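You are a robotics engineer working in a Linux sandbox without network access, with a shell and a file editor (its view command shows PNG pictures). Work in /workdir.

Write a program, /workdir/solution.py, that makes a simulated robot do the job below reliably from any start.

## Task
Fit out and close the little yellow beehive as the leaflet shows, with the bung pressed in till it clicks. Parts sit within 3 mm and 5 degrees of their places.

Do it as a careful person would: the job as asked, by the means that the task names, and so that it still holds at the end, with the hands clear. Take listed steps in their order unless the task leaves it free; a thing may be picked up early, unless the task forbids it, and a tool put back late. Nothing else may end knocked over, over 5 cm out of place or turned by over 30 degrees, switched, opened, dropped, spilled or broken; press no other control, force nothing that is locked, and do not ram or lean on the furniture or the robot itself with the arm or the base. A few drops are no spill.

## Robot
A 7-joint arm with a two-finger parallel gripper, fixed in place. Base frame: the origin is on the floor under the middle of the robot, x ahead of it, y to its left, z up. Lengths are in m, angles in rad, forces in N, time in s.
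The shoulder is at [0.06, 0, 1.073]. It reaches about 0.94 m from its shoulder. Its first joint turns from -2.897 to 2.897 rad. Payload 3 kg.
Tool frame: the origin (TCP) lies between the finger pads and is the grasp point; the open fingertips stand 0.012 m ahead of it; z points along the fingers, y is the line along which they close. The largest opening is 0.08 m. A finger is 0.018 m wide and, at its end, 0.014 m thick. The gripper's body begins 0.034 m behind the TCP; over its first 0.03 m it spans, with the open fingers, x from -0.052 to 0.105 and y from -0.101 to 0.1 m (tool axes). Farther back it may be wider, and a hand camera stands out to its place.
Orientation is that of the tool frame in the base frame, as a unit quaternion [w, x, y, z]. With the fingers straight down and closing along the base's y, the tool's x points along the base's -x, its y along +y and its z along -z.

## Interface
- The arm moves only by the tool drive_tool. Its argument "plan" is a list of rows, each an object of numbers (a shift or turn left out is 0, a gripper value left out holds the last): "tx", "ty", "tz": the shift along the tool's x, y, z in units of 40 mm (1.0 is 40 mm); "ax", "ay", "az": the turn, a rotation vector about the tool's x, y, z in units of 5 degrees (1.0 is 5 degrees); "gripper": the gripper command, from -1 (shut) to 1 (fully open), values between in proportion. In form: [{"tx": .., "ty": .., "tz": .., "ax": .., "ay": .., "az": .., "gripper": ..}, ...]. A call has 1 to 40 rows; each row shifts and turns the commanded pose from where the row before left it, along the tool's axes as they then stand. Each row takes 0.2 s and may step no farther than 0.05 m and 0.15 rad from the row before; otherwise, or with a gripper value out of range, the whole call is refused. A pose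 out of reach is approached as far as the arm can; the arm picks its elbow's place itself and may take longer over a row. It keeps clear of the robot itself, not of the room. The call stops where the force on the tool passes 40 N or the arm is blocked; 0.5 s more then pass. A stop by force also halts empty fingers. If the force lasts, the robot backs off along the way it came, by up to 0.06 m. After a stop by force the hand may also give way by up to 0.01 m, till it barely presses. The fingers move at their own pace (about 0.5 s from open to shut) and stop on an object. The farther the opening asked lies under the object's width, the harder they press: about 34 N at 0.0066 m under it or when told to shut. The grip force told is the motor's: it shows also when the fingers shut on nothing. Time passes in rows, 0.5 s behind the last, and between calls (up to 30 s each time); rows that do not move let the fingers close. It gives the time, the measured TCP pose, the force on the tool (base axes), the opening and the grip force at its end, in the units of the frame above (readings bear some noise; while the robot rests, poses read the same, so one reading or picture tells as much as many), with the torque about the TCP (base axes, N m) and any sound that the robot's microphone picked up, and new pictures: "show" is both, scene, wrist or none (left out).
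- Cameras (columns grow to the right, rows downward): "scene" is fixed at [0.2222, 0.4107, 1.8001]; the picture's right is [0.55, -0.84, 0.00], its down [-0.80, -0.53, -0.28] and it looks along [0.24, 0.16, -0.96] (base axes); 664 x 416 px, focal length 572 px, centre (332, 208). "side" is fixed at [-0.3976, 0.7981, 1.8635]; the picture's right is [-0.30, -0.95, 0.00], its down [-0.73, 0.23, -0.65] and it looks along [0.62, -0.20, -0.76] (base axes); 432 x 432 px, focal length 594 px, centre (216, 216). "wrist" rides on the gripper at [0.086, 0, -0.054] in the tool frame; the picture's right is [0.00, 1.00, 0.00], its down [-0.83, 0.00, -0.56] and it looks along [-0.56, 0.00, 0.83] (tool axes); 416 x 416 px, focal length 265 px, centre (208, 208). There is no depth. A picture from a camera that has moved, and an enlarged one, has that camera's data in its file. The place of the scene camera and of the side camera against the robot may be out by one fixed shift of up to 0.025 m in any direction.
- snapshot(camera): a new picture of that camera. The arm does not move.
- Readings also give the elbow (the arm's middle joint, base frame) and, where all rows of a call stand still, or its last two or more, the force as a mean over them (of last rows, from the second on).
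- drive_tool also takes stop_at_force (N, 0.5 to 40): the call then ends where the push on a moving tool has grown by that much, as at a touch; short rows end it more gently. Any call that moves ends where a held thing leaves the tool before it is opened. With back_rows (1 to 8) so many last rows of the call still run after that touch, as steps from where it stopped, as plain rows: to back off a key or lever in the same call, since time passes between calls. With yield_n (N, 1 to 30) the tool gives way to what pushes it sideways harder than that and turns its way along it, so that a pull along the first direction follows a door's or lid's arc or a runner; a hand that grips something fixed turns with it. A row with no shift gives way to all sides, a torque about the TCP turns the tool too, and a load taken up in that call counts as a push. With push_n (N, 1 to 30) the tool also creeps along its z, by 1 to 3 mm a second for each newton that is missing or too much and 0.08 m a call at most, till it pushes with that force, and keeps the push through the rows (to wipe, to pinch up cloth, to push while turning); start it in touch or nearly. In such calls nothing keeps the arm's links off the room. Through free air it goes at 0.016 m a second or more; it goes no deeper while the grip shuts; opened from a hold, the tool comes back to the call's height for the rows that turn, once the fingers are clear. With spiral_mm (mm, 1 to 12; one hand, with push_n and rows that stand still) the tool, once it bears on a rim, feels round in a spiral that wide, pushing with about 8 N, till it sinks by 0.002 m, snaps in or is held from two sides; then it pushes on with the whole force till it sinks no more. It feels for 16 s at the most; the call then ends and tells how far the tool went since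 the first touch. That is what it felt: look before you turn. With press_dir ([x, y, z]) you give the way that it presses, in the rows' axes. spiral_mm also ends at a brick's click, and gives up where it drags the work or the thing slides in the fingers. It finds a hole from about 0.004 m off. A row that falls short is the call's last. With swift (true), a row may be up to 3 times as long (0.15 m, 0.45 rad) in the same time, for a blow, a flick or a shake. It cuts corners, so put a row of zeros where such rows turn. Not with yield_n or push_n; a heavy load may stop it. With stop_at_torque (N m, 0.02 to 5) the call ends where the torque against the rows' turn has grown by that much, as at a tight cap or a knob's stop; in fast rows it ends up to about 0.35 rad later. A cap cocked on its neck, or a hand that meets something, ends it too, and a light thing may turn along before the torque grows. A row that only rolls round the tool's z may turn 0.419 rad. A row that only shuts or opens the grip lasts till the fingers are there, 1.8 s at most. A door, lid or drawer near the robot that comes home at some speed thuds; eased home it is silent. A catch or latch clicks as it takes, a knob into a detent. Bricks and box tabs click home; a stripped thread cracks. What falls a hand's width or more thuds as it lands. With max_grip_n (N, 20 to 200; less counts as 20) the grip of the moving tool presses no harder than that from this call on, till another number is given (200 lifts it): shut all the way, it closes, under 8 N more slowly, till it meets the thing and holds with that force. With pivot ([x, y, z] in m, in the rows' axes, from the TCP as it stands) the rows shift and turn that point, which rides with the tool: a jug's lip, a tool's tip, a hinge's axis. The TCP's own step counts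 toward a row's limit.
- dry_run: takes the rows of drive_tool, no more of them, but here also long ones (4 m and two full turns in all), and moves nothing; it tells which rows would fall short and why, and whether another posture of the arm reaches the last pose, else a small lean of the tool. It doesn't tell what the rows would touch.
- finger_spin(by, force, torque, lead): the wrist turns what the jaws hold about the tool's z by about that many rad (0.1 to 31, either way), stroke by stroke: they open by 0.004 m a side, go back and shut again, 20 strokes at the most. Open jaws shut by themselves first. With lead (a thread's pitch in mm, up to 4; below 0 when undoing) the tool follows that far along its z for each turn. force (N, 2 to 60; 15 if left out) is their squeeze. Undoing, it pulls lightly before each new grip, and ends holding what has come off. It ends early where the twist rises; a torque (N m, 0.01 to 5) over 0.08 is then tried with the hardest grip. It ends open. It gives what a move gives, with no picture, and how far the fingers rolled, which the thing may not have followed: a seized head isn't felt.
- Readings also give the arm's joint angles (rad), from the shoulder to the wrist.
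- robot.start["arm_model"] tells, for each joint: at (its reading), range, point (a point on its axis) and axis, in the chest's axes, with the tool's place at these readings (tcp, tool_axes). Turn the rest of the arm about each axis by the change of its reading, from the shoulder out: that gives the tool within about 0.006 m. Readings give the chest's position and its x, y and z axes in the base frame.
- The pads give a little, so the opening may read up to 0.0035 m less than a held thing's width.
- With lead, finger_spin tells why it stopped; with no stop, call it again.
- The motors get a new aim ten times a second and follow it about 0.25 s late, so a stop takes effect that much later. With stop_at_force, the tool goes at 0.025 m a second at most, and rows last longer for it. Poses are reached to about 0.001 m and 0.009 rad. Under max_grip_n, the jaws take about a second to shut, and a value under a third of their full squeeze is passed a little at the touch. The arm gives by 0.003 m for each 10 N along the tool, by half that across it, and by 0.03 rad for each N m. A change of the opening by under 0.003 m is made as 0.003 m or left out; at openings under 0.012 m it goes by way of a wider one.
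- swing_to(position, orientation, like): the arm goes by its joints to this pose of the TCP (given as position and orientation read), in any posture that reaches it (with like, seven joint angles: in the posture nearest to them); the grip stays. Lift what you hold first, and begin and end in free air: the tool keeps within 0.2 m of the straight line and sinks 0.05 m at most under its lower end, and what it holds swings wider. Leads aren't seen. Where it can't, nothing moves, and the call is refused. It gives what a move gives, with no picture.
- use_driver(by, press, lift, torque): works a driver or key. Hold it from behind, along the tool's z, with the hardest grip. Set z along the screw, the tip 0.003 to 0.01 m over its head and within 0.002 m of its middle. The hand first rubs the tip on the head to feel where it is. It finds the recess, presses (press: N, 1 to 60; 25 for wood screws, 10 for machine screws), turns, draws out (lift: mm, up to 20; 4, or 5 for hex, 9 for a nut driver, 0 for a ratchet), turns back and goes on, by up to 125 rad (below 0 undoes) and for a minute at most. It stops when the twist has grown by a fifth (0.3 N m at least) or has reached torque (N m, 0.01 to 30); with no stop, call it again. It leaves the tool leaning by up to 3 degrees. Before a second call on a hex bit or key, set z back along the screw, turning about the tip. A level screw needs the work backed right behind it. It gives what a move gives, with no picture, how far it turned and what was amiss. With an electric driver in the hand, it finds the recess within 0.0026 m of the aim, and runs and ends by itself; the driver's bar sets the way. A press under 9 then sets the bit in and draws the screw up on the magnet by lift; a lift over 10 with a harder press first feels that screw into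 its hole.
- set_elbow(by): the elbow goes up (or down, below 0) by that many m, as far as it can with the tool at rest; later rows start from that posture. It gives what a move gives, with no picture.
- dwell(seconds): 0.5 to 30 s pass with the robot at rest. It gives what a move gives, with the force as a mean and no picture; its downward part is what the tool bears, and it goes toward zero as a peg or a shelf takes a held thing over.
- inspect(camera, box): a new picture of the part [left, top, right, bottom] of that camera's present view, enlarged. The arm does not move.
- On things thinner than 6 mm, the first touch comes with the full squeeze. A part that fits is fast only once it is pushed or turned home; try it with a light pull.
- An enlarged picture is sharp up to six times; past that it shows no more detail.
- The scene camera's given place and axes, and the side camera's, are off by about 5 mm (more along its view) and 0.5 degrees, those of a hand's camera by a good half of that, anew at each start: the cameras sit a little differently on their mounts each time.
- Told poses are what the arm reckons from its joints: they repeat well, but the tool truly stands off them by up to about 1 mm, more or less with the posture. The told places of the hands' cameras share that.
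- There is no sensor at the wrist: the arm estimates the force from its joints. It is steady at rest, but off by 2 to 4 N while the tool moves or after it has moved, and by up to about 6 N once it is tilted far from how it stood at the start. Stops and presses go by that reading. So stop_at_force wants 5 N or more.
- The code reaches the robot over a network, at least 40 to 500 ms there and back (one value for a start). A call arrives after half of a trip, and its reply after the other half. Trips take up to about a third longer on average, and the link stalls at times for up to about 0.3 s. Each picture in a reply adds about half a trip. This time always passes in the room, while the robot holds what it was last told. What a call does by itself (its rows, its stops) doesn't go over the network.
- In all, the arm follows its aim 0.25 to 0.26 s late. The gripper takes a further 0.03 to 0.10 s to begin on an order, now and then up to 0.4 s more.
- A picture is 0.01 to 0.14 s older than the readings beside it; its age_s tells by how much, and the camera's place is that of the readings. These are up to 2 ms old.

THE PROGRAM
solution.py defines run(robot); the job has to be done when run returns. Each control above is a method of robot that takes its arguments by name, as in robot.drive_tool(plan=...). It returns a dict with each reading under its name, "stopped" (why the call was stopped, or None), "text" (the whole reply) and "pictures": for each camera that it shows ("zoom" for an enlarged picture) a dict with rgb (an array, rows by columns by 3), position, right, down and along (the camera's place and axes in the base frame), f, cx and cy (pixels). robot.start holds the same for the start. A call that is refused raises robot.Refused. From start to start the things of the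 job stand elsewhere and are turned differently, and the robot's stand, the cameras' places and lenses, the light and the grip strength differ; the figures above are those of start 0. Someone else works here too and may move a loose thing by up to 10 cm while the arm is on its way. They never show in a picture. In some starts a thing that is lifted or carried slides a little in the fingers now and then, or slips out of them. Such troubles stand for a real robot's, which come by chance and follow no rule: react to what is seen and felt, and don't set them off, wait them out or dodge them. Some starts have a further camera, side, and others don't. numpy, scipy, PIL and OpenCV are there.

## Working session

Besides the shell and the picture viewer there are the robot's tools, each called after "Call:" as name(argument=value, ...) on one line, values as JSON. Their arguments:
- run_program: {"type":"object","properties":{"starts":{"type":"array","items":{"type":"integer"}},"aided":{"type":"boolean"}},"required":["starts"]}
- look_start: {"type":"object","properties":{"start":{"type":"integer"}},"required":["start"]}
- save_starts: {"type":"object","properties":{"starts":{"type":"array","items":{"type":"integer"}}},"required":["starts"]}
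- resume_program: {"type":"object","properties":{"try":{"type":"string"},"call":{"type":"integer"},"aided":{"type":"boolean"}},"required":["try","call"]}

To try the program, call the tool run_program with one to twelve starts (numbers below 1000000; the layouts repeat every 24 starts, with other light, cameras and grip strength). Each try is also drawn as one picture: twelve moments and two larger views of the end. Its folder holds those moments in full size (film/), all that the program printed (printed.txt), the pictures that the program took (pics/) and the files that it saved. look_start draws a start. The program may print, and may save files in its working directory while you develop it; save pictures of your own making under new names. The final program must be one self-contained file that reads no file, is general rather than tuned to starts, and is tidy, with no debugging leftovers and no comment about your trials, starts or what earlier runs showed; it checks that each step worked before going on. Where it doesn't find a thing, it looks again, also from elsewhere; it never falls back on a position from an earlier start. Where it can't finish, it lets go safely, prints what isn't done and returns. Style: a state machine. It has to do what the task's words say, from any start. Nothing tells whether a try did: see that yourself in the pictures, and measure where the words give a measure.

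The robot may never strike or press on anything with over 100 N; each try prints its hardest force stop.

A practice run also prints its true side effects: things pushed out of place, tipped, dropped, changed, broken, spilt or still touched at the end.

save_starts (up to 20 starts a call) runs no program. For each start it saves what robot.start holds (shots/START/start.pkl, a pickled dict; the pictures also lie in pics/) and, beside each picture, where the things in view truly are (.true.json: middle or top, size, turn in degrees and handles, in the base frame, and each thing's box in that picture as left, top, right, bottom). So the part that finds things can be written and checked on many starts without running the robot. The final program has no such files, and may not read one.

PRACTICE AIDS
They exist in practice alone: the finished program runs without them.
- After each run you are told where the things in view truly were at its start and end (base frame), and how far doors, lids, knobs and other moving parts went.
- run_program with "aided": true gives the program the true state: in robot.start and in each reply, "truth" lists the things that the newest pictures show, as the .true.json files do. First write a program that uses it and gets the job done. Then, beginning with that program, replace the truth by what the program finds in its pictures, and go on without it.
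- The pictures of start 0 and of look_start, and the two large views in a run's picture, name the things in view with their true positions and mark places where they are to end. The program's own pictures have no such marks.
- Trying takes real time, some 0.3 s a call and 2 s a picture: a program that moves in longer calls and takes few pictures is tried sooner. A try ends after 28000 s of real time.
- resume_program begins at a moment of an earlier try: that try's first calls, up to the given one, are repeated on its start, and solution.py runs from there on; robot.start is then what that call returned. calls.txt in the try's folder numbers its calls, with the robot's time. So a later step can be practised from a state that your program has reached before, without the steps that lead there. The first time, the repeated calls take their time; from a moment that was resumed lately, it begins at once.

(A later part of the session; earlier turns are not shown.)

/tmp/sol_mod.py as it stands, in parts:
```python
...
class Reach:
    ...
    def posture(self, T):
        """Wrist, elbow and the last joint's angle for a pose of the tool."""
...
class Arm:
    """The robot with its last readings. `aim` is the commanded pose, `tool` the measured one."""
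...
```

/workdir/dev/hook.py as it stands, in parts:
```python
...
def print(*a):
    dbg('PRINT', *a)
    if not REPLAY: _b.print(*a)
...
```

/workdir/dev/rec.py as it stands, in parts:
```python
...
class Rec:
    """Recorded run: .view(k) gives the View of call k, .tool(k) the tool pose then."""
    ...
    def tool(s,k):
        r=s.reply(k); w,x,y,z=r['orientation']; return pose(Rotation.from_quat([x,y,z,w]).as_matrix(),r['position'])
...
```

```bash
cd /workdir; cat src/70_machine*
```

```text
# ----------------------------------------------------------------------------
# The state machine
# ----------------------------------------------------------------------------

class State(Enum):
    """Each state's value names the method that runs it and returns the next state."""
    FIND_HIVE = "find_hive"
    CALIBRATE = "calibrate"
    SURVEY = "survey"
    GLANCE = "glance"
    CHOOSE = "choose"
    LOCATE = "locate"
    GRASP = "grasp"
    CARRY = "carry"
    INSERT = "insert"
    PRESS = "press"
    RELEASE = "release"
    CHECK = "check"
    SLIPPED = "slipped"
    SEARCH = "search"
    RECOVER = "recover"
    BACK_OFF = "back_off"
    PUT_BACK = "put_back"
    GIVE_UP = "give_up"
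    FINISH = "finish"
    END = None


TABLE_HEIGHTS = np.arange(0.6, 0.91, 0.05)
SWEEP = np.array([0, -35, 35, -70, 70]) * DEG      # bearings, from the first one, from which to look for the hive
OVERVIEWS = [(0, 0), (0.28, 0), (-0.29, 0), (0.36, 0.14), (0.36, -0.14), (-0.36, 0.14), (-0.36, -0.14), (0, -0.16)]
IN_HOLDER = MM_DEG * [0.7, 0.7, 0.3, 0.2, 1, 0.4]
ON_SEAT = MM_DEG * [1.5, 1.5, 0.3, 0.3, 0.5, 1.5]
OFF_SEAT = MM_DEG * [2, 2, 2, 2, 2, 2]
BENEATH = MM_DEG * [5, 5, 1.5, 0.15, 0.15, 3]
TOLERANCE = MM_DEG * [2.2, 2.2, 2.4, 3, 3, 3.5]
NUDGES = [(0, 0), (0, 0), (0.9, 0), (-0.9, 0), (0, 0.9), (0, -0.9)]     # mm, for one try after another
MOST_VISITS = 14    # to one state during one of the leaflet's steps


class Job:
    def __init__(self, robot):
        self.robot = robot
        self.arm = Arm(robot)
        self.home = self.arm.aim
        self.bench = Bench(self.arm)
        self.todo = leaflet_steps(self.bench)
        self.planner = Planner(self.bench, self.todo)
        self.plan = None
        self.glances = []           # (tool pose, view) from before the part was taken
        self.former = None          # the part's pose in those views
        self.origin = None          # the step that would put it back where it was taken
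        self.held = None            # its pose in the tool's frame
        self.last_seen = None       # its pose when it left the fingers
        self.misses = 0             # how often it has failed to go home since it was taken
        self.clicked = False        # whether the bung has been heard to click since it was taken
        self.visits = Counter()     # how often each state has run for the present step

    def run(self):
        state = State.FIND_HIVE
        while state is not State.END:
            self.visits[state] += 1
            if self.visits[state] > MOST_VISITS:
                state = State.END if state is State.GIVE_UP else State.GIVE_UP
                continue
            dbg('==', state.name, self.todo[0].part.name if self.todo else '')
            try:
                state = getattr(self, state.value)()
            except Slipped:
                dbg('SLIPPED', np.round(offset(self.arm.tool @ self.held, self.bench.hive.pose)[:3] / MM))
                self.let_go()
                state = State.SLIPPED
            except (Blocked, self.robot.Refused):
                dbg('BLOCKED')
                state = State.BACK_OFF

    @property
    def part(self):
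        return self.todo[0].part

    # Getting to know the bench

    def find_hive(self):
        """Find the hive roughly in a wide view, then exactly from close by. Each new try is made from elsewhere."""
        arm, bench, tries = self.arm, self.bench, self.visits[State.FIND_HIVE] - 1
        if tries:
            bearing = arm.reach.bearing(self.home[:3, 3]) + SWEEP[tries % len(SWEEP)]
            lookout = hand_pose(apply(upright(arm.reach.shoulder, bearing), (0.42, 0, 0.16)), bearing, 45 * DEG)
            arm.rise(lookout[2, 3] - arm.aim[2, 3])
            arm.cross(lookout)
        rough, backing = max((spot_hive(view, TABLE_HEIGHTS, arm.reach.shoulder, 0.95)
                              for view in [arm.scene()] + ([arm.look()] if tries else [])), key=second)
        dbg('scene hive', backing)
        if backing > 0.4:
            top = apply(rough, (0, 0, HIVE.high[2]))
            arm.rise(rough[2, 3] + 0.36 - arm.aim[2, 3])
            arm.cross(arm.view_pose(top, arm.reach.bearing(top) + np.pi, 0, 0.31))
            T, backing = spot_hive(arm.look(), rough[2, 3] + np.arange(-0.04, 0.041, 0.02), top, 0.12)
            dbg('wrist hive', backing)
            if backing > 0.75:
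                bench.table.pose, bench.hive.place = T, np.eye(4)
                return State.CALIBRATE
        return State.FIND_HIVE

    def calibrate(self):
        """See the hive from four sides: that gives the table's height and the hand camera's true seat."""
        arm, bench = self.arm, self.bench
        T, sightings = bench.hive.pose, []
        top = apply(T, (0, 0, HIVE.high[2]))
        for swing, tilt in np.array([(80, 0), (180, -10), (270, 10), (0, 35)]) * DEG:
            arm.cross(arm.view_pose(top, arm.reach.bearing(top) + swing, tilt, 0.29))
            view = arm.look(HIVE.corners(T, 12 * MM))
            seen, backing = track(HIVE, T, [view], spans_for(HIVE, (16, 16, 9, 0, 0, 1)), ANYWHERE)
            dbg('calib', backing)
            if backing < 0.7:
                return State.FIND_HIVE
            sightings.append((view, fit(HIVE, seen, [view], ANYWHERE, 1.5 * MM)))
        T, arm.mount = calibrate(sightings)
        dbg('mount', np.round(offset(arm.mount, np.eye(4)) / MM_DEG, 2), 'hive', T[:3, 3], yaw_of(T) / DEG)
        bench.table.pose = upright(T[:3, 3], yaw_of(T))
        return State.SURVEY

    def overview(self, point):
        """A wide view of the table round a point, from above all that stands there."""
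        arm = self.arm
        bearing = arm.reach.bearing(point)
        tool = arm.view_pose(apply(upright(point, bearing), (0.04, 0, 0)), bearing, 22 * DEG, 0.46)
        arm.rise(tool[2, 3] - arm.aim[2, 3])
        arm.cross(tool)
        return arm.look()

    def survey(self):
        bench, views = self.bench, []
        for count, (x, y) in enumerate(OVERVIEWS, 1):
            views.append(self.overview(apply(bench.table.pose, (x, y, 0))))
            if count < 3:
                continue
            if bench.leaflet.pose is None:
                T = spot_leaflet(views, bench.table.pose)
                bench.leaflet.place = None if T is None else inverse(bench.table.pose) @ T
            for thing in bench.loose:
                if thing.pose is None:
                    bench.find(thing, views if count == 3 else views[-1:], bench.table.pose[:3, 3], 0.6)
            if all(thing.pose is not None for thing in bench.things):
                break
        bench.note_extent()
        for thing in bench.things: dbg('  at', thing.name, None if thing.pose is None else (np.round(thing.pose[:3, 3], 4), round(yaw_of(thing.pose) / DEG, 1)))
        return State.GLANCE

    def glance(self):
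        """Look over both ends of the next part's way, for what has moved and for comparing should it get lost."""
        arm, bench, part = self.arm, self.bench, self.part
        if part.pose is None:
            return State.SEARCH
        way = (part.pose - bench.hive.pose)[:3, 3] * [1, 1, 0]
        way = way if np.linalg.norm(way) > 0.2 else 0.2 * unit(way + 0.01 * bench.hive.pose[:3, 0])
        arm.open(WIDE_OPEN)
        self.glances = []
        for point in bench.hive.pose[:3, 3] + np.outer((0, 1), way):
            view = self.overview(point)
            bench.review(view, point)
            self.glances.append((arm.aim, view))
        self.former = part.pose
        dbg('STATE', [(t.name, t.holder and t.holder.name, None if t.pose is None else np.round(t.pose[:3], 5).tolist()) for t in [bench.table, *bench.things]])
        return State.CHOOSE

    # Taking a part

    def choose(self):
        """Plan the next step; if a neighbour leaves no room for it, that is shifted first."""
        step = self.todo[0]
        self.plan = self.planner.plan(step)
        if self.plan: dbg('plan', self.plan.cost, np.round(self.plan.grip.tool[:3, 3] / MM, 1), 'tilt', round(np.arcsin(self.entry()[2, 0]) / DEG), 'entry', np.round(offset(self.plan.grip.entry, self.plan.grip.tool) / MM_DEG), 'drop', self.plan.drop, *(['STAGING', np.round(offset(self.plan.step.goal, self.bench.hive.pose) / MM_DEG), 'lean', lean_of(self.plan.step.goal @ self.plan.place) / DEG] if self.plan.step is not step else []))
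        if self.plan:
            return State.LOCATE
        aside = step.base is not self.bench.table and self.planner.clearing(step)
        if not aside:
            return State.GIVE_UP
        dbg('CLEARING!', aside.part.name, np.round(offset(aside.goal, aside.part.pose) / MM_DEG))
        if aside.part in self.bench.holders and strayed(aside.part.shape, aside.goal, aside.part.pose) > 0.038:
            self.todo.insert(1, replace(aside, seat=aside.part.place))
        self.todo.insert(0, aside)
        return State.GLANCE

    def entry(self):
        """The tool's pose for closing on the part."""
        return self.part.pose @ self.plan.pick @ self.plan.grip.entry

    def over_part(self, by):
        """The same with the fingertips drawn back to this far over the part."""
        entry = self.entry()
        top = self.part.shape.corners(self.part.pose)[:, 2].max()
        return self.arm.reach.drawn_in(backed(entry, min(top - lowest(entry, fingers(0)), 0.04) + by), 0)

    def sight_part(self):
        """Look at the part, and first at its holder if it has one; False if it isn't where it was."""
        bench, part = self.bench, self.part
        whole = part.holder if part.holder in bench.holders else part
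        view = self.arm.look(whole.shape.corners(whole.pose, 12 * MM))
        if whole is part:
            return bench.follow(part, view, (10, 10, 0, 0, 0, 10))
        return (bench.follow(whole, view)
                and bench.follow(part, view, (2, 0, 0, 0, 4, 0), IN_HOLDER, part.pose @ shift(z=8 * MM), step=MM))

    def locate(self):
        arm, bench, part = self.arm, self.bench, self.part
        was, over = part.pose, self.over_part(0.05)
        bench.travel(arm.reach.drawn_in(raised(over, max(bench.floor + 0.17 - over[2, 3], 0))))
        if bench.review(arm.look(), was[:3, 3]):
            return State.GLANCE
        arm.open(self.plan.grip.wide)
        if not self.sight_part():
            return State.SEARCH
        return State.GRASP if strayed(part.shape, was, part.pose) < 7 * MM else State.CHOOSE

    def grasp(self):
        arm, bench, plan, part = self.arm, self.bench, self.plan, self.part
        if not arm.feel(self.over_part(12 * MM), 5 * MM, 10) or not self.sight_part():
            return State.SEARCH
        arm.move(self.over_part(12 * MM))
        arm.settle(self.entry())
        dbg('at grasp', np.round(offset(arm.tool, self.entry()) / MM_DEG, 2), arm.force)
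        if arm.tool[2, 3] > self.entry()[2, 3] + 2 * MM:
            return State.LOCATE if self.visits[State.GRASP] % 3 else State.RECOVER
        arm.shut()
        dbg('shut', arm.width / MM, np.round(offset(arm.tool, self.entry()) / MM_DEG, 2), arm.force)
        if not plan.grip.holds(arm.width):
            arm.open(plan.grip.wide)
            return State.LOCATE if self.visits[State.GRASP] % 3 else State.RECOVER
        self.held, arm.load, self.misses = inverse(plan.grip.tool), arm.width, 0
        self.clicked &= part is not bench.bung
        self.origin = replace(plan.step, base=part.holder, seat=part.place, halts=plan.step.halts[:1])
        bench.lodge(part, None, None)
        arm.rise(20 * MM, 5 * MM)
        return State.CARRY

    # Seating it

    def over_seat(self, place):
        """The tool's pose that has the held part at this place (mm) from its seat."""
        step = self.plan.step
        return shift(*step.base.pose[:3, :3] @ place * MM) @ step.goal @ self.plan.place @ inverse(self.held)

    def from_seat(self):
        """Where (mm) the held part is, seen from its seat."""
        step = self.plan.step
        return (self.arm.tool @ self.held - step.goal @ self.plan.place)[:3, 3] @ step.base.pose[:3, :3] / MM

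    def height(self):
        return self.from_seat()[2]

    def carry(self):
        """Take the part to its first halt; a frame goes along the middle of the frame holder and of the hive."""
        arm, bench, step = self.arm, self.bench, self.plan.step
        there, stops = self.over_seat(step.halts[0]), []
        if (np.linalg.norm(self.from_seat()[:2]) < 8 and self.height() < step.halts[0][2]
                and angle_between(there, arm.aim) < 8 * DEG):
            return State.INSERT
        if self.part.shape is FRAME and {self.origin.base, step.base} == {bench.rack, bench.hive}:
            for holder, tool, other in ((self.origin.base, arm.aim, there), (step.base, there, arm.aim)):
                here, far = (offset(T, holder.pose)[0] for T in (tool, other))
                stops.append(shift(*holder.pose[:3, 0] * (np.sign(far) * holder.shape.high[0] - here)) @ tool)
        bench.travel(*stops, there, load=(self.held, self.part.shape.hull))
        return State.INSERT

    def sight_held(self):
        """Measure how the part sits in the fingers; gives the wide one of the views taken for that."""
        arm, shape = self.arm, self.part.shape
        corners = shape.corners(self.held, 5 * MM)
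        near_end = apply(arm.tool, corners[corners[:, 0] > corners[:, 0].max() - 0.06])
        views = [arm.look()] + ([arm.look(near_end)] if shape.radius < 0.1 else [])
        T, backing = track_held(shape, arm.tool @ self.held, views, arm.tool, self.bench.around(exact=True))
        dbg('HELD1' if strayed(shape, T, arm.tool @ self.held) > 2 * MM else 'held', backing, np.round(offset(inverse(arm.tool) @ T @ self.plan.grip.tool, np.eye(4)) / MM_DEG, 1))
        if backing > 0.5:
            self.held = inverse(arm.tool) @ T
        return views[0]

    def sight_base(self, base, view):
        """Measure where a seat's base stands, if the view shows enough of it; False if it isn't there."""
        bench = self.bench
        hidden_by = [] if self.held is None else [(self.arm.tool @ self.held, self.part.shape.hull)]
        if base is bench.table:
            return True
        seen = Outline(base.shape, base.pose, view, [*bench.around(base), *hidden_by]).share_seen
        if seen < 0.13 or bench.follow(base, view, (8, 8, 0, 0, 0, 3), BENEATH, hidden_by=hidden_by):
            return True
        return seen < 0.4

    def line_up(self, halt):
        """Bring the part to this place before its seat, looking at both; False if that fails."""
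        for _ in range(3):
            before = self.over_seat(halt)
            if not self.arm.feel(before, 4 * MM) or not self.sight_base(self.plan.step.base, self.sight_held()):
                return False
            if np.abs(offset(self.over_seat(halt), before) / MM_DEG).max() < 2.5:
                break
        return True

    def lower(self, nudge):
        """Feel the part down onto its seat, or as far as the fingers can go; False if it hasn't got there."""
        arm, plan, step = self.arm, self.plan, self.plan.step
        sag = (arm.tool @ inverse(plan.grip.tool) - arm.tool @ self.held)[2, 3]
        last = (plan.drop - sag) / MM if plan.drop else -12
        free = arm.settle(self.over_seat((*nudge, max(step.mouth, last))))
        dbg('mouth', free, np.round(offset(arm.tool @ self.held, step.goal @ plan.place) / MM_DEG, 1))
        if free and last < step.mouth:
            free = arm.feel(raised(arm.aim, (last - self.height()) * MM))
        dbg('down', free, np.round(offset(arm.tool @ self.held, step.goal @ plan.place) / MM_DEG, 1), arm.force)
        if plan.drop:
            return self.height() < last + 3
        if free or self.height() > step.slack:
            self.sight_held()
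        return -8 < self.height() < step.slack

    def insert(self):
        arm, step = self.arm, self.plan.step
        arm.heard = ""
        halts = [halt for halt in step.halts if halt[2] < self.height() + 10] or step.halts[-1:]
        if all(self.line_up(halt) for halt in halts) and self.lower(NUDGES[self.misses]):
            return State.PRESS if self.part is self.bench.bung and step is self.todo[0] else State.RELEASE
        dbg('INSERT FAILED', self.height())
        return self.retry()

    def retry(self):
        """Draw the part back from its seat for another try."""
        height, halt = self.height(), min(halt[2] for halt in self.plan.step.halts)
        self.arm.rise(max(halt - height, 6) * MM, 5 * MM)
        self.misses += 1
        return State.INSERT if self.misses < len(NUDGES) else State.PUT_BACK

    def press(self):
        arm = self.arm
        for force in (26, 37):
            if "snap" not in arm.heard:
                arm.feel(raised(arm.aim, -(self.height() + 14) * MM), MM, force)
                arm.note(self.robot.dwell(seconds=0.5))
                dbg('pressed', self.height(), arm.force, arm.heard)
        self.clicked = "snap" in arm.heard
        return State.RELEASE if self.clicked else self.retry()

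    def let_go(self):
        self.last_seen, self.held = self.arm.tool @ self.held @ inverse(self.plan.pick), None

    def release(self):
        arm, plan, step = self.arm, self.plan, self.plan.step
        if not plan.drop:
            arm.move(raised(pose(arm.aim[:3, :3], arm.tool[:3, 3]), 0.4 * MM))
        arm.open(max(plan.grip.loose, arm.width + 3.5 * MM))
        self.let_go()
        self.bench.lodge(step.part, step.base, step.seat)
        arm.rise(LIFT, 0.012)
        if step is self.todo[0]:
            return State.CHECK
        return State.RECOVER if lean_of(self.last_seen) > 7 * DEG else State.GLANCE

    def close_views(self, T, base):
        """Views of the part, at about T, from one side after another; the base shows how they fit together."""
        arm, bench, shape = self.arm, self.bench, self.part.shape
        points = np.vstack([shape.corners(T, 25 * MM)] + ([] if base is bench.table else [base.shape.corners(base.pose)]))
        for count, tool in enumerate(bench.viewpoints(shape, T, bench.around(self.part, True), 0.17 + shape.radius)[:3]):
            bench.travel(tool)
            view, was = arm.look(points), base.pose
            self.sight_base(base, view)
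            if count:
                view.camera, base.pose = was @ inverse(base.pose) @ view.camera, was
            yield view

    def seated(self, T):
        """Whether the part is on its seat if this is its pose."""
        step, shape = self.todo[0], self.part.shape
        miss = np.abs(offset(nearest_turn(shape.alike(T), step.goal), step.goal))
        if step.base is self.bench.table:
            return np.all(miss < 3 * TOLERANCE)
        return np.all(miss[:5] < TOLERANCE[:5]) and self.clicked if shape is BUNG else np.all(miss < TOLERANCE)

    def next_step(self):
        self.todo.pop(0)
        self.visits.clear()
        return State.GLANCE if self.todo else State.FINISH

    def check(self):
        """Look at the part until the views together tell a pose on its seat from the best one off it."""
        step, part, views = self.todo[0], self.part, []
        for view in self.close_views(step.goal, step.base):
            views.append(view)
            others = self.bench.around(part, True, apart=True)
            on_seat = track(part.shape, step.goal, views, spans_for(part.shape, (3, 3, 0, 0, 0, 2), MM), ON_SEAT,
                            others=others)
            rival = track(part.shape, raised(step.goal, 5 * MM), views, spans_for(part.shape, (6, 4, 4, 5, 0, 2)),
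                          OFF_SEAT, others=others)
            dbg('CHECK', part.name, on_seat[1], np.round(offset(on_seat[0], step.goal) / MM_DEG, 1), 'rival', rival[1], np.round(offset(rival[0], step.goal) / MM_DEG, 1))
            T, backing = on_seat if on_seat[1] > rival[1] - 0.035 * len(views) else rival
            if backing > 0.8 - 0.07 * len(views) and self.seated(T) and len(views) > bool(self.plan.drop):
                part.pose = T
                return self.next_step()
        dbg('OFFSEAT!')
        return State.RECOVER

    # Troubles

    def slipped(self):
        """A part that slips out just over the place where it came from has most likely dropped back."""
        self.arm.rise(0.06, 0.012)
        if strayed(self.part.shape, self.last_seen, self.origin.goal) < 0.03 and lean_of(self.origin.goal) < 5 * DEG:
            self.bench.lodge(self.part, self.origin.base, self.origin.seat)
            return State.CHOOSE
        return State.RECOVER

    def search(self):
        """Look for an upright part round where it was last seen, then all over the bench."""
        bench, part = self.bench, self.part
        thing = part.holder if part.holder in bench.holders else part
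        points = [apply(bench.table.pose, (x, y, 0)) for x, y in OVERVIEWS]
        if thing.pose is not None:
            was = thing.pose
            points.insert(0, was[:3, 3] * [1, 1, 0] + [0, 0, bench.floor])
            if not self.visits[State.RECOVER] > self.visits[State.SEARCH] and (
                    self.visits[State.SEARCH] % 2 == 0 or lean_of(was) > 5 * DEG or was[2, 3] > bench.floor + 5 * MM):
                return State.RECOVER
        for point in points if thing.shape not in (FRAME, EXCLUDER) else ():
            if thing.holder is not bench.table:
                bench.lodge(thing, bench.table, None)
            if bench.find(thing, [self.overview(point)], point, 0.3):
                return State.GLANCE
        return State.RECOVER if self.glances and self.visits[State.RECOVER] < 4 else State.GIVE_UP

    def recover(self):
        """Find a part that has got away, in whatever posture, from what has changed since the glances."""
        arm, bench, step, part = self.arm, self.bench, self.todo[0], self.part
        expected = [T for T in (part.pose, step.goal, self.former) if T is not None]
        bench.lodge(part, None, None)
        traces = []
        for tool, before in self.glances:
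            arm.rise(tool[2, 3] - arm.aim[2, 3])
            arm.cross(tool)
            arm.open(WIDE_OPEN)
            traces.append(Traces(before, arm.look(), bench.solids(exact=True), (self.former, part.shape.hull)))
        hunt = Hunt(part.shape, traces, bench.solids(exact=True), (self.former + bench.hive.pose)[:3, 3] / 2)
        for _ in range(3):
            guesses = hunt.guesses(expected)
            middle = apply(guesses[0], part.shape.middle)
            base = bench.topmost(bench.hive) if distance(middle[None], bench.hive.pose, HIVE.hull)[0] < 0.05 else bench.table
            T, backing = hunt.settle(guesses, list(self.close_views(guesses[0], base)), bench.around(exact=True))
            dbg('FOUND!', backing, hunt.rate(T), np.round(offset(T, bench.hive.pose) / MM_DEG, 1), 'middle', apply(T, part.shape.middle), 'lean', lean_of(T) / DEG)
            if backing > 0.55:
                return self.note_found(nearest_turn(part.shape.alike(T), self.former), base)
            hunt.rule_out(middle)
        return State.SEARCH

    def note_found(self, T, base):
        step, part = self.todo[0], self.part
        if self.seated(T):
            self.bench.lodge(part, step.base, inverse(step.base.pose) @ T)
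            return self.next_step()
        if self.origin and self.origin.part is part and self.origin.base in self.bench.holders:
            if strayed(part.shape, T, self.origin.goal) < 4 * MM:
                base, T = self.origin.base, self.origin.goal
        self.bench.lodge(part, base, inverse(base.pose) @ T)
        return State.GLANCE

    def back_off(self):
        self.arm.drive(divided(self.arm.aim, self.arm.reach.drawn_in(raised(self.arm.aim, 0.04), 0), 8 * MM, 0.1))
        if self.bench.extent is None:
            return State.FIND_HIVE
        return State.PUT_BACK if self.held is not None else State.GLANCE if self.todo else State.END

    def put_back(self):
        """Return the part to where it came from, so as to have the hand and its camera free."""
        if self.plan.step is self.origin:
            return State.GIVE_UP
        self.plan, self.misses = replace(self.plan, step=self.origin, place=self.plan.pick, drop=0.0), 0
        return State.CARRY

    # Ending

    def give_up(self):
        arm = self.arm
        if self.held is not None:
            arm.feel(raised(arm.aim, self.bench.floor - arm.aim[2, 3]), 4 * MM)
            arm.open(self.plan.grip.loose)
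            self.let_go()
        print("Not done:", ", ".join(step.part.name for step in self.todo))
        return State.FINISH

    def finish(self):
        if self.bench.table.pose is not None:
            self.arm.rise(self.bench.floor + 0.3 - self.arm.aim[2, 3])
        return State.END


def run(robot):
    Job(robot).run()
```

```bash
cd /workdir/dev; for f in hook.py build.sh rec.py ed.py ev.py t_plan.py t_why.py lg rng load.py; do echo "### $f"; cat $f; done; ls /workdir /workdir/tries 2>/dev/null | head -120
```

```text
### hook.py


import pickle as _pickle, builtins as _b, time as _time, traceback as _tb
np.set_printoptions(precision=4, suppress=True, linewidth=200)
_run = run
TRUTH = []
REPLAY = False
_LOG = []
def dbg(*a):
    line = '[%d] ' % (len(REC.log) - 1) + ' '.join(('%.3f' % x) if isinstance(x, float) else str(x) for x in a)
    _LOG.append(line)
    if REPLAY: _b.print(line)
def print(*a):
    dbg('PRINT', *a)
    if not REPLAY: _b.print(*a)
class _Rec:
    def __init__(s, robot):
        s._r = robot; s.start = robot.start; s.Refused = robot.Refused; s.log = [('start', {}, robot.start)]
        TRUTH[:] = robot.start.get('truth') or []
    def __getattr__(s, name):
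        def call(**kw):
            r = getattr(s._r, name)(**kw); s.log.append((name, kw, r))
            if r.get('truth'): TRUTH[:] = r['truth']
            if r.get('stopped'): dbg('   STOP', r['stopped'][:150], r.get('position'), r.get('force'))
            for k in r:
                if 'sound' in k or 'hear' in k: dbg('   SOUND', k, r[k])
            return r
        return call
def run(robot):
    global REC
    REC = _Rec(robot)
    try:
        _run(REC)
        if TRUTH: REC.snapshot(camera='scene')
    except Exception:
        dbg('EXC', _tb.format_exc()); raise
    finally:
        if not REPLAY:
            dbg('cpu', _time.process_time())
            open('log.txt', 'w').write('\n'.join(_LOG) + '\n')
            for k in range(0, len(REC.log), 150): _pickle.dump(REC.log[k:k + 150], open('rec%02d.pkl' % (k // 150), 'wb'))
### build.sh
#!/bin/bash
# build.sh [extra files] : dev build with recorder;  build.sh final : clean build
cd /workdir
if [ "$1" = final ]; then cat src/*.py > solution.py; else cat src/*.py "$@" dev/hook.py > solution.py; fi
python -m py_compile solution.py && rm -rf __pycache__ && wc -l solution.py
### rec.py
from load import *
import re
class Rec:
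    """Recorded run: .view(k) gives the View of call k, .tool(k) the tool pose then."""
    def __init__(s,d):
        if not d.startswith('/'): d=(glob.glob('/workdir/runs/%s'%d)+glob.glob('/workdir/runs/%s_*'%d))[0]
        s.d=d; s.log=sum((pickle.load(open(f,'rb')) for f in sorted(glob.glob(d+'/rec*.pkl'))),[]); s.txt=open(d+'/log.txt').read()
        m=re.findall(r'mount \[([^\]]*)\]',s.txt)
        s.mount=nudged(np.eye(4),np.eye(4),np.array(m[-1].split(),float)*MM_DEG) if m else np.eye(4)
    def reply(s,k):
        while 'position' not in s.log[k][2]: k-=1
        return s.log[k][2]
    def tool(s,k):
        r=s.reply(k); w,x,y,z=r['orientation']; return pose(Rotation.from_quat([x,y,z,w]).as_matrix(),r['position'])
    def view(s,k):
        p=s.log[k][2]['pictures']; name=[n for n in p][0]
        if name=='scene': return View(p[name])
        return View(p[name],s.mount,[(s.tool(k),fingers(s.reply(k)['width'])+[[-1.5*MM],[1.5*MM]]*np.array([1,0,1]))])
    def pics(s): return [k for k,c in enumerate(s.log) if c[0] in('snapshot','inspect')]
    def truth(s,k,name):
        while k>=0:
            t=[x for x in (s.log[k][2].get('truth') or []) if x['name']==name]
            if t: return t
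            k-=1
    def img(s,k):
        p=s.log[k][2]['pictures']; return np.asarray(p[[n for n in p][0]]['rgb'])
    def T(s,k,name,near=None):
        t=s.truth(k,name); 
        if near is not None: t=sorted(t,key=lambda x:np.linalg.norm(np.array(x['centre'])-near))
        return t[0]
def show(ims,cols=3,h=None): mont(ims,'/tmp/a.png',cols,h)
class _R: pass
def bench_at(d,call=10**6):
    """Bench as the log's last STATE line before that call tells it."""
    d=(glob.glob('/workdir/runs/%s'%d)+glob.glob('/workdir/runs/%s_*'%d))[0]; txt=open(d+'/log.txt').read()
    m=[x for x in re.finditer(r'\[(\d+)\] STATE (.*)',txt) if int(x[1])<=call][-1]
    r=_R(); r.start=pickle.load(open('/workdir/shots/0/start.pkl','rb'))
    if glob.glob(d+'/rec*.pkl'): r.start=pickle.load(open(sorted(glob.glob(d+'/rec*.pkl'))[0],'rb'))[0][2]
    b=Bench(Arm(r)); names={t.name:t for t in [b.table,*b.things]}; st=eval(m[2])
    mm=re.findall(r'mount \[([^\]]*)\]',txt); b.arm.mount=nudged(np.eye(4),np.eye(4),np.array(mm[-1].split(),float)*MM_DEG)
    P={n:None if T is None else pose(Rotation.from_matrix(np.array(T)[:,:3]).as_matrix(),np.array(T)[:,3]) for n,h,T in st}
    for n,h,T in st:
        b.lodge(names[n],names.get(h),None if T is None else (inverse(P[h]) if h else np.eye(4))@P[n])
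    first=eval(re.search(r'STATE (.*)',txt)[1]); c=np.vstack([names[n].shape.corners(inverse(b.table.pose)@np.vstack([T,[0,0,0,1]])) for n,h,T in first if h=='table' and n!='leaflet' and T])
    b.extent=c.min(0)+15*MM,c.max(0)-15*MM
    return b
### ed.py
def sub(p,*pairs):
    p='/workdir/src/'+p if '/' not in p else p
    s=open(p).read()
    for a,b in pairs:
        if isinstance(a,tuple):
            i=s.index(a[0]); j=s.index(a[1],i) if a[1] else len(s); s=s[:i]+b+s[j:]
        else:
            assert s.count(a)==1,(p,a,s.count(a)); s=s.replace(a,b)
    open(p,'w').write(s)
### ev.py
# ev.py RUNPREFIX... : one-line score of aided runs from the last truth, plus notable log lines
import sys,pickle,glob,re,numpy as np
SEAT={'queen excluder':[(46,0,54)],'bee feeder':[(73,0,54)],'comb frame':[(x,0,57) for x in(22,-12,-46,-80)],'entrance block':[(-30,-73,21)],'crown board':[(0,0,110)],'feed hole bung':[(0,0,109)],'hive roof':[(0,0,118.5)]}
def score(tr):
    h=[t for t in tr if 'mating' in t['name']][0]; a=np.radians(h['yaw']); R=np.array([[np.cos(a),-np.sin(a),0],[np.sin(a),np.cos(a),0],[0,0,1]])
    o=np.array([*h['centre'][:2],h['foot_top_z'][0]])+R@[0,.018,0]; out=[]; ok=True
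    for n,seats in SEAT.items():
        ts=[t for t in tr if t['name']==n]
        for s in seats:
            if not ts: out.append('?'); ok=False; continue
            t=min(ts,key=lambda t:np.linalg.norm((t['centre']-o)@R*1000-s)); d=np.linalg.norm((t['centre']-o)@R*1000-s)
            ang=max(abs((t['yaw']-h['yaw']+90)%180-90)*('bung' not in n),t['tilt'])
            out.append('%.1f'%d+('/%d'%ang if ang>1 else '')); ok&=bool(d<3 and ang<5)
    return ('OK  ' if ok else 'BAD ')+' '.join(out)
for p in sys.argv[1:]:
  for d in sorted(glob.glob('/workdir/runs/%s*'%p),key=lambda d:(d.split('_')[0],int(d.split('start')[-1].split('_')[0]))):
    try: log=sum((pickle.load(open(f,'rb')) for f in sorted(glob.glob(d+'/rec*.pkl'))),[]); txt=open(d+'/log.txt').read()
    except Exception as e: print(d,e); continue
    tr={}
    for c in log:
        new={}
        for t in c[2].get('truth') or []: new.setdefault(t['name'],[]).append(t)
        for k,v in new.items():
            if len(v)>=len(tr.get(k,[])): tr[k]=v
    tr=sum(tr.values(),[])
    notes=[]
    for m in re.finditer(r'\[(\d+)\] +(SLIPPED|BLOCKED|EXC|PRINT|REVIEW \w+ \w*|HELD1|INSERT FAILED|BASE NOT|== SEARCH|SOUND heard (?!snap)\w+|[A-Z]{4,}!\S*)',txt): notes.append('%s@%s'%(m[2].strip().replace('== ','').replace('SOUND heard ',''),m[1]))
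    print(d.split('/')[-1],len(log),score(tr) if tr else '',' '.join(notes)[:330])
### t_plan.py
from data import *
class R: pass
LEAF={0:0,2:0,4:0,5:-45,7:0,9:0,11:0,25:0,27:85,30:9,32:0,34:50}
VERBOSE[0]=False
def mk(n):
    r=R(); r.start=pickle.load(open(f'/workdir/shots/{n}/start.pkl','rb')); b=Bench(Arm(r)); T=truth(n)
    b.table.pose=T['mating hive body']
    for th,k in((b.hive,'mating hive body'),(b.rack,'frame holder'),(b.stand,'excluder holder'),(b.feeder,'bee feeder'),(b.block,'entrance block'),(b.board,'crown board'),(b.bung,'feed hole bung'),(b.roof,'hive roof')): th.pose=T[k]
    b.leaflet.pose=b.hive.pose@shift(LEAF[n]*MM,.142)@LEAFLET_LEAN
    b.note_extent()
    return b
def desc(p):
    T=p.step.part.pose@p.pick@p.grip.tool
    s='%s %d'%(p.step.part.name.split()[-1][:4],round(np.arcsin(T[2,0])/DEG))+(' drop%d'%(p.drop*1000) if p.drop else '')
    s+='' if np.allclose(p.grip.entry,p.grip.tool) else ' a%d s%d'%(np.linalg.norm((p.grip.entry-p.grip.tool)[:3,3])*1000,round(wrap(yaw_of(p.grip.entry)-yaw_of(p.grip.tool))/DEG))
    if p.step.base.name=='table': s+=' TO w%d %s y%d lean%d/%d'%(p.grip.width*1000,np.round(p.step.seat[:2,3]/MM),yaw_of(p.step.seat)/DEG,lean_of(p.step.seat)/DEG,angle_between(p.place,nearest_turn(p.step.part.shape.alike(np.eye(4)),p.place))/DEG)
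    return s+'(%.1f)'%p.cost
def solve(b,P,st):
    out=[]
    for k in range(4):
        p=P.plan(st)
        if not p:
            c=P.clearing(st)
            if not c: out.append(st.part.name+' NONE'); break
            out.append('CLEAR by %d '%(np.linalg.norm((c.goal-c.part.pose)[:3,3])*1000)+desc(P.plan(c))); c.part.pose=c.goal; continue
        out.append(desc(p))
        if p.step is st: break
        st.part.holder=b.table; st.part.pose=p.step.goal
    return out
if __name__=='__main__':
  for n in [int(a) for a in sys.argv[1:]] or sorted(RUNS):
    b=mk(n); out=[];t=time.time(); steps=leaflet_steps(b); P=Planner(b,steps)
    for i,st in enumerate(steps):
      if not(i<6 and len(sys.argv)>1): out+=solve(b,P,st)
      b.lodge(st.part,st.base,st.seat)
    print(n,'|'.join(out),round(time.time()-t,1),flush=True)
### t_why.py
from t_plan import *
def why(b,part,options):
    ob=b.obstacles(part); rows=[]
    for g in options:
        for spin in part.shape.alike(np.eye(4)):
            t=part.pose@spin@g.entry
            if t[2,2]>0: continue
            st,sp=np.min([b.arm.reach.spare(raised(t,z)) for z in (0,LIFT)],axis=0)
            v=np.array([st/MM,(sp-.1)/DEG,(ob.distance(b.arm.reach.core(t))-.055)/MM,ob.clearance(t,HAND)/MM-1.5,ob.clearance(t,fingers(g.wide))/MM-.2])
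            rows.append((v.min(),g.width*1000,'tilt',round(np.arcsin(t[2,0])/DEG),'a',round(np.linalg.norm((g.entry-g.tool)[:3,3])*1000),'s',round(angle_between(g.entry,g.tool)/DEG),np.round(v,1),round(b.arm.reach.spare(t)[0]/MM)))
    for r in sorted(rows,key=lambda r:-r[0])[:8]: print(r[1:])
if __name__=='__main__':
  for n in (5,30):
    b=mk(n); steps=leaflet_steps(b); P=Planner(b,steps)
    for st in steps[:6]: b.lodge(st.part,st.base,st.seat)
    G=P.handles[b.block]+grips([(0,0,22),(0,-5,22)],90,50,(15,),0,(0,),(-8,8,-16,16,-24,24))
    why(b,b.block,G); b.rack.place=None; print(); why(b,b.block,G); print('--')
### lg
#!/bin/bash
# lg RUN [from-pattern] : condensed log
grep -v "STATE\|  at \|travel \|== LOC\|== CAR\|== REL\|== CHE\|== GRA\|== INS" $(ls -d /workdir/runs/$1 /workdir/runs/$1_* 2>/dev/null | head -1)/log.txt | sed 's/stopped in row [0-9]*: the force on the tool changed by as much as was asked[^[]*/touch /; s/  */ /g; s/-0\. /0 /g; s/ 0\. / 0 /g' | cut -c1-${W:-120} | sed -n "/${2:-.}/,\$p"
### rng
#!/bin/bash
W=${4:-105} /workdir/dev/lg $1 | awk -F'[][]' -v a=$2 -v b=$3 '$2>=a && $2<=b' | grep -v "STOP touch\|lookout\|at grasp"; echo
### load.py
import glob,sys
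_src='def dbg(*a):\n    if VERBOSE[0]: print(*[("%.3f"%x) if isinstance(x,float) else x for x in a])\nVERBOSE=[True]\n'+''.join(open(f).read() for f in sorted(glob.glob('/workdir/src/*.py')))
open('/tmp/sol_mod.py','w').write(_src)
sys.path.insert(0,'/tmp')
from sol_mod import *
from mont import mont
import pickle,json,time
np.set_printoptions(precision=4,suppress=True,linewidth=200)
def draw(view,items,k=1):
    im=np.clip(view.image,0,255).astype(np.uint8).copy()
    if k!=1: im=cv2.resize(im,None,fx=k,fy=k,interpolation=cv2.INTER_CUBIC)
    for it in items:
        o=Outline(it[0],it[1],view,it[2] if len(it)>2 else ())
        if not len(o.points): continue
        m,w=o.measure(0.8*MM)
        for u,mm,ww,sc in zip(o.pixels,m,w,o.scale):
            ok=ww>0.1 and abs(mm)<max(.6*MM*sc,.9)
            y,x=int(u[1]*k),int(u[0]*k); im[y:y+(k>1)+1,x:x+(k>1)+1]=(0,255,0) if ok else (255,0,255)
    return im
/workdir:
dev
pics
runs
shots
solution.py
src
src_bak1
start0
```

```bash
cd /workdir/dev; ls ../runs | tail -30; cat > /tmp/t.py <<'E'
from rec import *
for d in ('020_start34','020_start28'):
    R=Rec(d)
    for k,c in enumerate(R.log):
        if 'out of reach' in c[2].get('text',''):
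            print(d,k,c[0],len(c[1].get('plan',[])),{a:b for a,b in c[2].items() if a not in('pictures','truth','text','arm_model')}); print(c[2]['text'][:400]); print()
E
PYTHONPATH=$PYTHONPATH:. python /tmp/t.py 2>&1 | cut -c1-900 | head -30
```

```text
013_start0
014_start0
015_start0
016_start1
016_start10
016_start11
016_start2
016_start3
016_start4
016_start6
016_start7
016_start8
016_start9
017_start3
018_start10
018_start2
018_start3
018_start4
018_start6
018_start7
019_start1
019_start27
019_start28
019_start3
019_start30
019_start31
020_start1
020_start28
020_start32
020_start34
020_start34 156 set_elbow 0 {'stopped': None, 'clock': 324.0, 'position': [0.1519, 0.3312, 1.0399], 'orientation': [-0.031, 0.687, 0.726, 0.029], 'force': [1.8, 1.4, -0.6], 'ft_torque': [0.02, 0.1, 0.03], 'width': 0.0801, 'gripper_force': 0.0, 'joint angles': [1.422, -0.67, -0.136, 2.794, -0.07, 0.934, -3.416], 'elbow': [0.0509, -0.1331, 1.3711], 'out of reach, approached as far as the arm can': 'row 1', 'chest position': [0.0003, -0.0, 1.0729], 'chest axes': [[1.0, 0.0, -0.0003], [0.0, 1.0, 0.0], [0.0003, 0.0, 1.0]]}
clock: 324.0
position: [0.1519, 0.3312, 1.0399]
orientation: [-0.031, 0.687, 0.726, 0.029]
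force: [1.8, 1.4, -0.6]
ft_torque: [0.02, 0.1, 0.03]
width: 0.0801
gripper_force: 0.0
joint angles: [1.422, -0.67, -0.136, 2.794, -0.07, 0.934, -3.416]
elbow: [0.0509, -0.1331, 1.3711]
out of reach, approached as far as the arm can: row 1
chest position: [0.0003, -0.0, 1.0729]
chest axes: [[1.0, 0.0, -0.0003

020_start34 160 drive_tool 40 {'stopped': None, 'clock': 345.1, 'position': [0.2142, 0.1735, 0.9929], 'orientation': [-0.05, 0.951, -0.299, -0.063], 'force': [-0.6, 2.2, -2.6], 'ft_torque': [-0.05, 0.03, 0.04], 'width': 0.0801, 'gripper_force': 0.0, 'joint angles': [1.677, -1.719, -1.038, 3.028, -0.967, 1.642, -0.941], 'elbow': [0.1649, -0.3089, 1.0671], 'out of reach, approached as far as the arm can': 'row 31 (row 31: joint 2, 4 at its end (1 is at the shoulder); short by 0.006 m and 0.07 rad)', "joints allow a turn about the tool's z of": [1.047, 0.0], 'chest position': [0.0, -0.0, 1.0729], 'chest axes': [[1.0, 0.0, 0.0], [0.0, 1.0, 0.0], [0.0, 0.0, 1.0]]}
clock: 345.1
position: [0.2142, 0.1735, 0.9929]
orientation: [-0.05, 0.951, -0.299, -0.063]
force: [-0.6, 2.2, -2.6]
ft_torque: [-0.05, 0.03, 0.04]
width: 0.0801
gripper_force: 0.0
joint angles: [1.677, -1.719, -1.038, 3.028, -0.967, 1.642, -0.941]
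elbow: [0.1649, -0.3089, 1.0671]
out of reach, approached as far as the arm can: row 31 (row 31: joint 2, 4 at its end (1 is at the shoulder); short by

020_start34 161 set_elbow 0 {'stopped': None, 'clock': 345.9, 'position': [0.2141, 0.1736, 0.9928], 'orientation': [-0.05, 0.951, -0.298, -0.063], 'force': [-0.5, 2.4, -2.6], 'ft_torque': [-0.07, 0.02, 0.04], 'width': 0.0801, 'gripper_force': 0.1, 'joint angles': [1.679, -1.719, -1.038, 3.028, -0.967, 1.641, -0.941], 'elbow': [0.1649, -0.3089, 1.0681], 'out of reach, approached as far as the arm can': 'row 1', 'chest position': [0.0, -0.0, 1.0729], 'chest axes': [[1.0, 0.0, 0.0], [0.0, 1.0, 0.0], [0.0, 0.0, 1.0]]}
clock: 345.9
position: [0.2141, 0.1736, 0.9928]
orientation: [-0.05, 0.951, -0.298, -0.063]
```

```bash
cd /workdir/dev; cat > /tmp/t.py <<'E'
from rec import *
for d in sorted(glob.glob('/workdir/runs/01[6-9]_*')+glob.glob('/workdir/runs/020_*')):
    try: R=Rec(d)
    except Exception as e: continue
    out=[]
    keys=set()
    for k,c in enumerate(R.log):
        keys|=set(c[2])
        o=c[2].get('out of reach, approached as far as the arm can')
        if o and c[0]=='drive_tool': out.append((k,len(c[1]['plan']),o[:110],np.round(c[2]['position'],2).tolist()))
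    print(d.split('/')[-1],len(R.log),len(out)); 
    for o in out[:4]: print('    ',o)
print(keys)
E
PYTHONPATH=$PYTHONPATH:. python /tmp/t.py 2>&1 | cut -c1-400 | head -70
```

```text
016_start1 0 0
016_start10 131 0
016_start11 0 0
016_start2 0 0
016_start3 126 0
016_start4 126 0
016_start6 133 0
016_start7 56 0
016_start8 0 0
016_start9 0 0
018_start10 232 0
018_start2 243 0
018_start3 259 0
018_start4 112 0
018_start6 253 0
018_start7 167 0
019_start1 201 0
019_start27 0 0
019_start28 302 0
019_start3 0 0
019_start30 287 0
019_start31 0 0
020_start1 471 0
020_start28 902 2
     (620, 9, 'row 2 (row 2: joint 2, 4 at its end (1 is at the shoulder); short by 0.008 m and 0.035 rad)', [0.24, 0.11, 1.04])
     (632, 26, "row 20 (row 20: the arm would meet the robot's body; short by 0.005 m and 0.07 rad)", [0.22, 0.14, 1.04])
020_start32 497 0
020_start34 277 5
     (160, 40, 'row 31 (row 31: joint 2, 4 at its end (1 is at the shoulder); short by 0.006 m and 0.07 rad)', [0.21, 0.17, 0.99])
     (162, 2, 'row 1 (row 1: joint 2, 4 at its end (1 is at the shoulder); short by 0.009 m and 0.0 rad)', [0.22, 0.17, 0.99])
     (165, 30, 'row 7 (row 7: joint 2, 4 at its end (1 is at the shoulder); short by 0.012 m and 0.07 rad)', [0.21, 0.18, 1.0])
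     (168, 40, 'row 35 (row 35: joint 2, 7 at its end (1 is at the shoulder); short by 0.002 m and 0.052 rad)', [0.2, 0.2, 1.0])
{'stopped in row 9', '3.29 times; it has an f, cx and cy of its own', 'text', 'stopped', 'stopped in row 12', 'stopped in row 11', '1.33 times; it has an f, cx and cy of its own', '3.40 times; it has an f, cx and cy of its own', '2.00 times; it has an f, cx and cy of its own', '1.46 times; it has an f, cx and cy of its own', 'clock', 'out of reach, approached as far as the arm can', '1.23 times; i
```

```bash
cd /workdir/dev; cat > /tmp/t.py <<'E'
from rec import *
class Rb: pass
for d in ('020_start1','020_start32','020_start28','020_start34','019_start30','018_start3','018_start2'):
    R=Rec(d); r=Rb(); r.start=R.log[0][2]; a=Arm(r)
    rows=[]
    for k,c in enumerate(R.log):
        if 'position' not in c[2]: continue
        T=R.tool(k); w,e,s=a.reach.posture(T)
        o=c[2].get('out of reach, approached as far as the arm can')
        rows.append((np.linalg.norm(w-a.reach.shoulder),np.linalg.norm((w-a.reach.shoulder)[:2]),np.linalg.norm((T[:3,3]-a.reach.shoulder)[:2]),c[2]['joint angles'][1],c[2]['joint angles'][3],k,bool(o and c[0]=='drive_tool')))
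    rows=np.array(rows)
    print(d,'min',rows[:,:3].min(0)); print(rows[np.argsort(rows[:,0])[:3]]); print(rows[rows[:,6]>0])
print(R.log[0][2]['arm_model']['range'])
E
PYTHONPATH=$PYTHONPATH:. python /tmp/t.py 2>&1 | cut -c1-400 | head -70
```

```text
020_start1 min [0.3301 0.3212 0.5062]
[[ 0.3301  0.3212  0.512  -0.199   2.67   11.      0.    ]
 [ 0.3611  0.3215  0.5121 -0.37    2.571  13.      0.    ]
 [ 0.4424  0.4185  0.5064 -0.047   2.295   0.      0.    ]]
[]
020_start32 min [0.3161 0.2323 0.3203]
[[ 0.3161  0.233   0.3206 -0.766   2.714   0.      0.    ]
 [ 0.3413  0.2323  0.3203 -0.785   2.632   2.      0.    ]
 [ 0.4196  0.4126  0.6031  0.056   2.372  11.      0.    ]]
[]
020_start28 min [0.1897 0.0962 0.2079]
[[  0.1897   0.0962   0.2088  -1.702    3.032  632.       1.    ]
 [  0.1898   0.0962   0.2088  -1.7      3.032  633.       0.    ]
 [  0.1933   0.1027   0.2079  -1.726    3.033  620.       1.    ]]
[[  0.1933   0.1027   0.2079  -1.726    3.033  620.       1.    ]
 [  0.1897   0.0962   0.2088  -1.702    3.032  632.       1.    ]]
020_start34 min [0.1821 0.1332 0.2307]
[[  0.1821   0.1402   0.2341  -1.724    3.033  162.       1.    ]
 [  0.1837   0.1332   0.2307  -1.719    3.033  166.       0.    ]
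 [  0.1837   0.1333   0.2307  -1.719    3.032  165.       1.    ]]
[[  0.185    0.1382   0.2321  -1.719    3.028  160.       1.    ]
 [  0.1821   0.1402   0.2341  -1.724    3.033  162.       1.    ]
 [  0.1837   0.1333   0.2307  -1.719    3.032  165.       1.    ]
 [  0.2041   0.1553   0.2412  -1.726    2.95   168.       1.    ]
 [  0.2045   0.1558   0.2419  -1.721    2.946  169.       1.    ]]
019_start30 min [0.3465 0.3288 0.4586]
[[ 0.3465  0.3386  0.5294 -0.147   2.615  11.      0.    ]
 [ 0.3716  0.3709  0.4963  0.066   2.536  26.      0.    ]
 [ 0.3717  0.3709  0.4963  0.066   2.534  28.      0.    ]]
[]
018_start3 min [0.3185 0.2621 0.3501]
[[ 0.3185  0.2624  0.3504 -0.595   2.709   0.      0.    ]
 [ 0.3354  0.3261  0.5171 -0.19    2.655  11.      0.    ]
 [ 0.3614  0.2621  0.3501 -0.656   2.571   2.      0.    ]]
[]
018_start2 min [0.3743 0.2762 0.3642]
[[ 0.3743  0.2762  0.3642 -0.609   2.527   0.      0.    ]
 [ 0.4241  0.4173  0.6078  0.087   2.351  10.      0.    ]
 [ 0.4479  0.4169  0.6075 -0.11    2.272  12.      0.    ]]
[]
[[-2.86234, 2.86234], [-1.72788, 1.72788], [-2.86234, 2.86234], [0.10472, 3.03687], [-2.86234, 2.86234], [-0.57596, 3.12414], [-3.64774, 2.07694]]
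```

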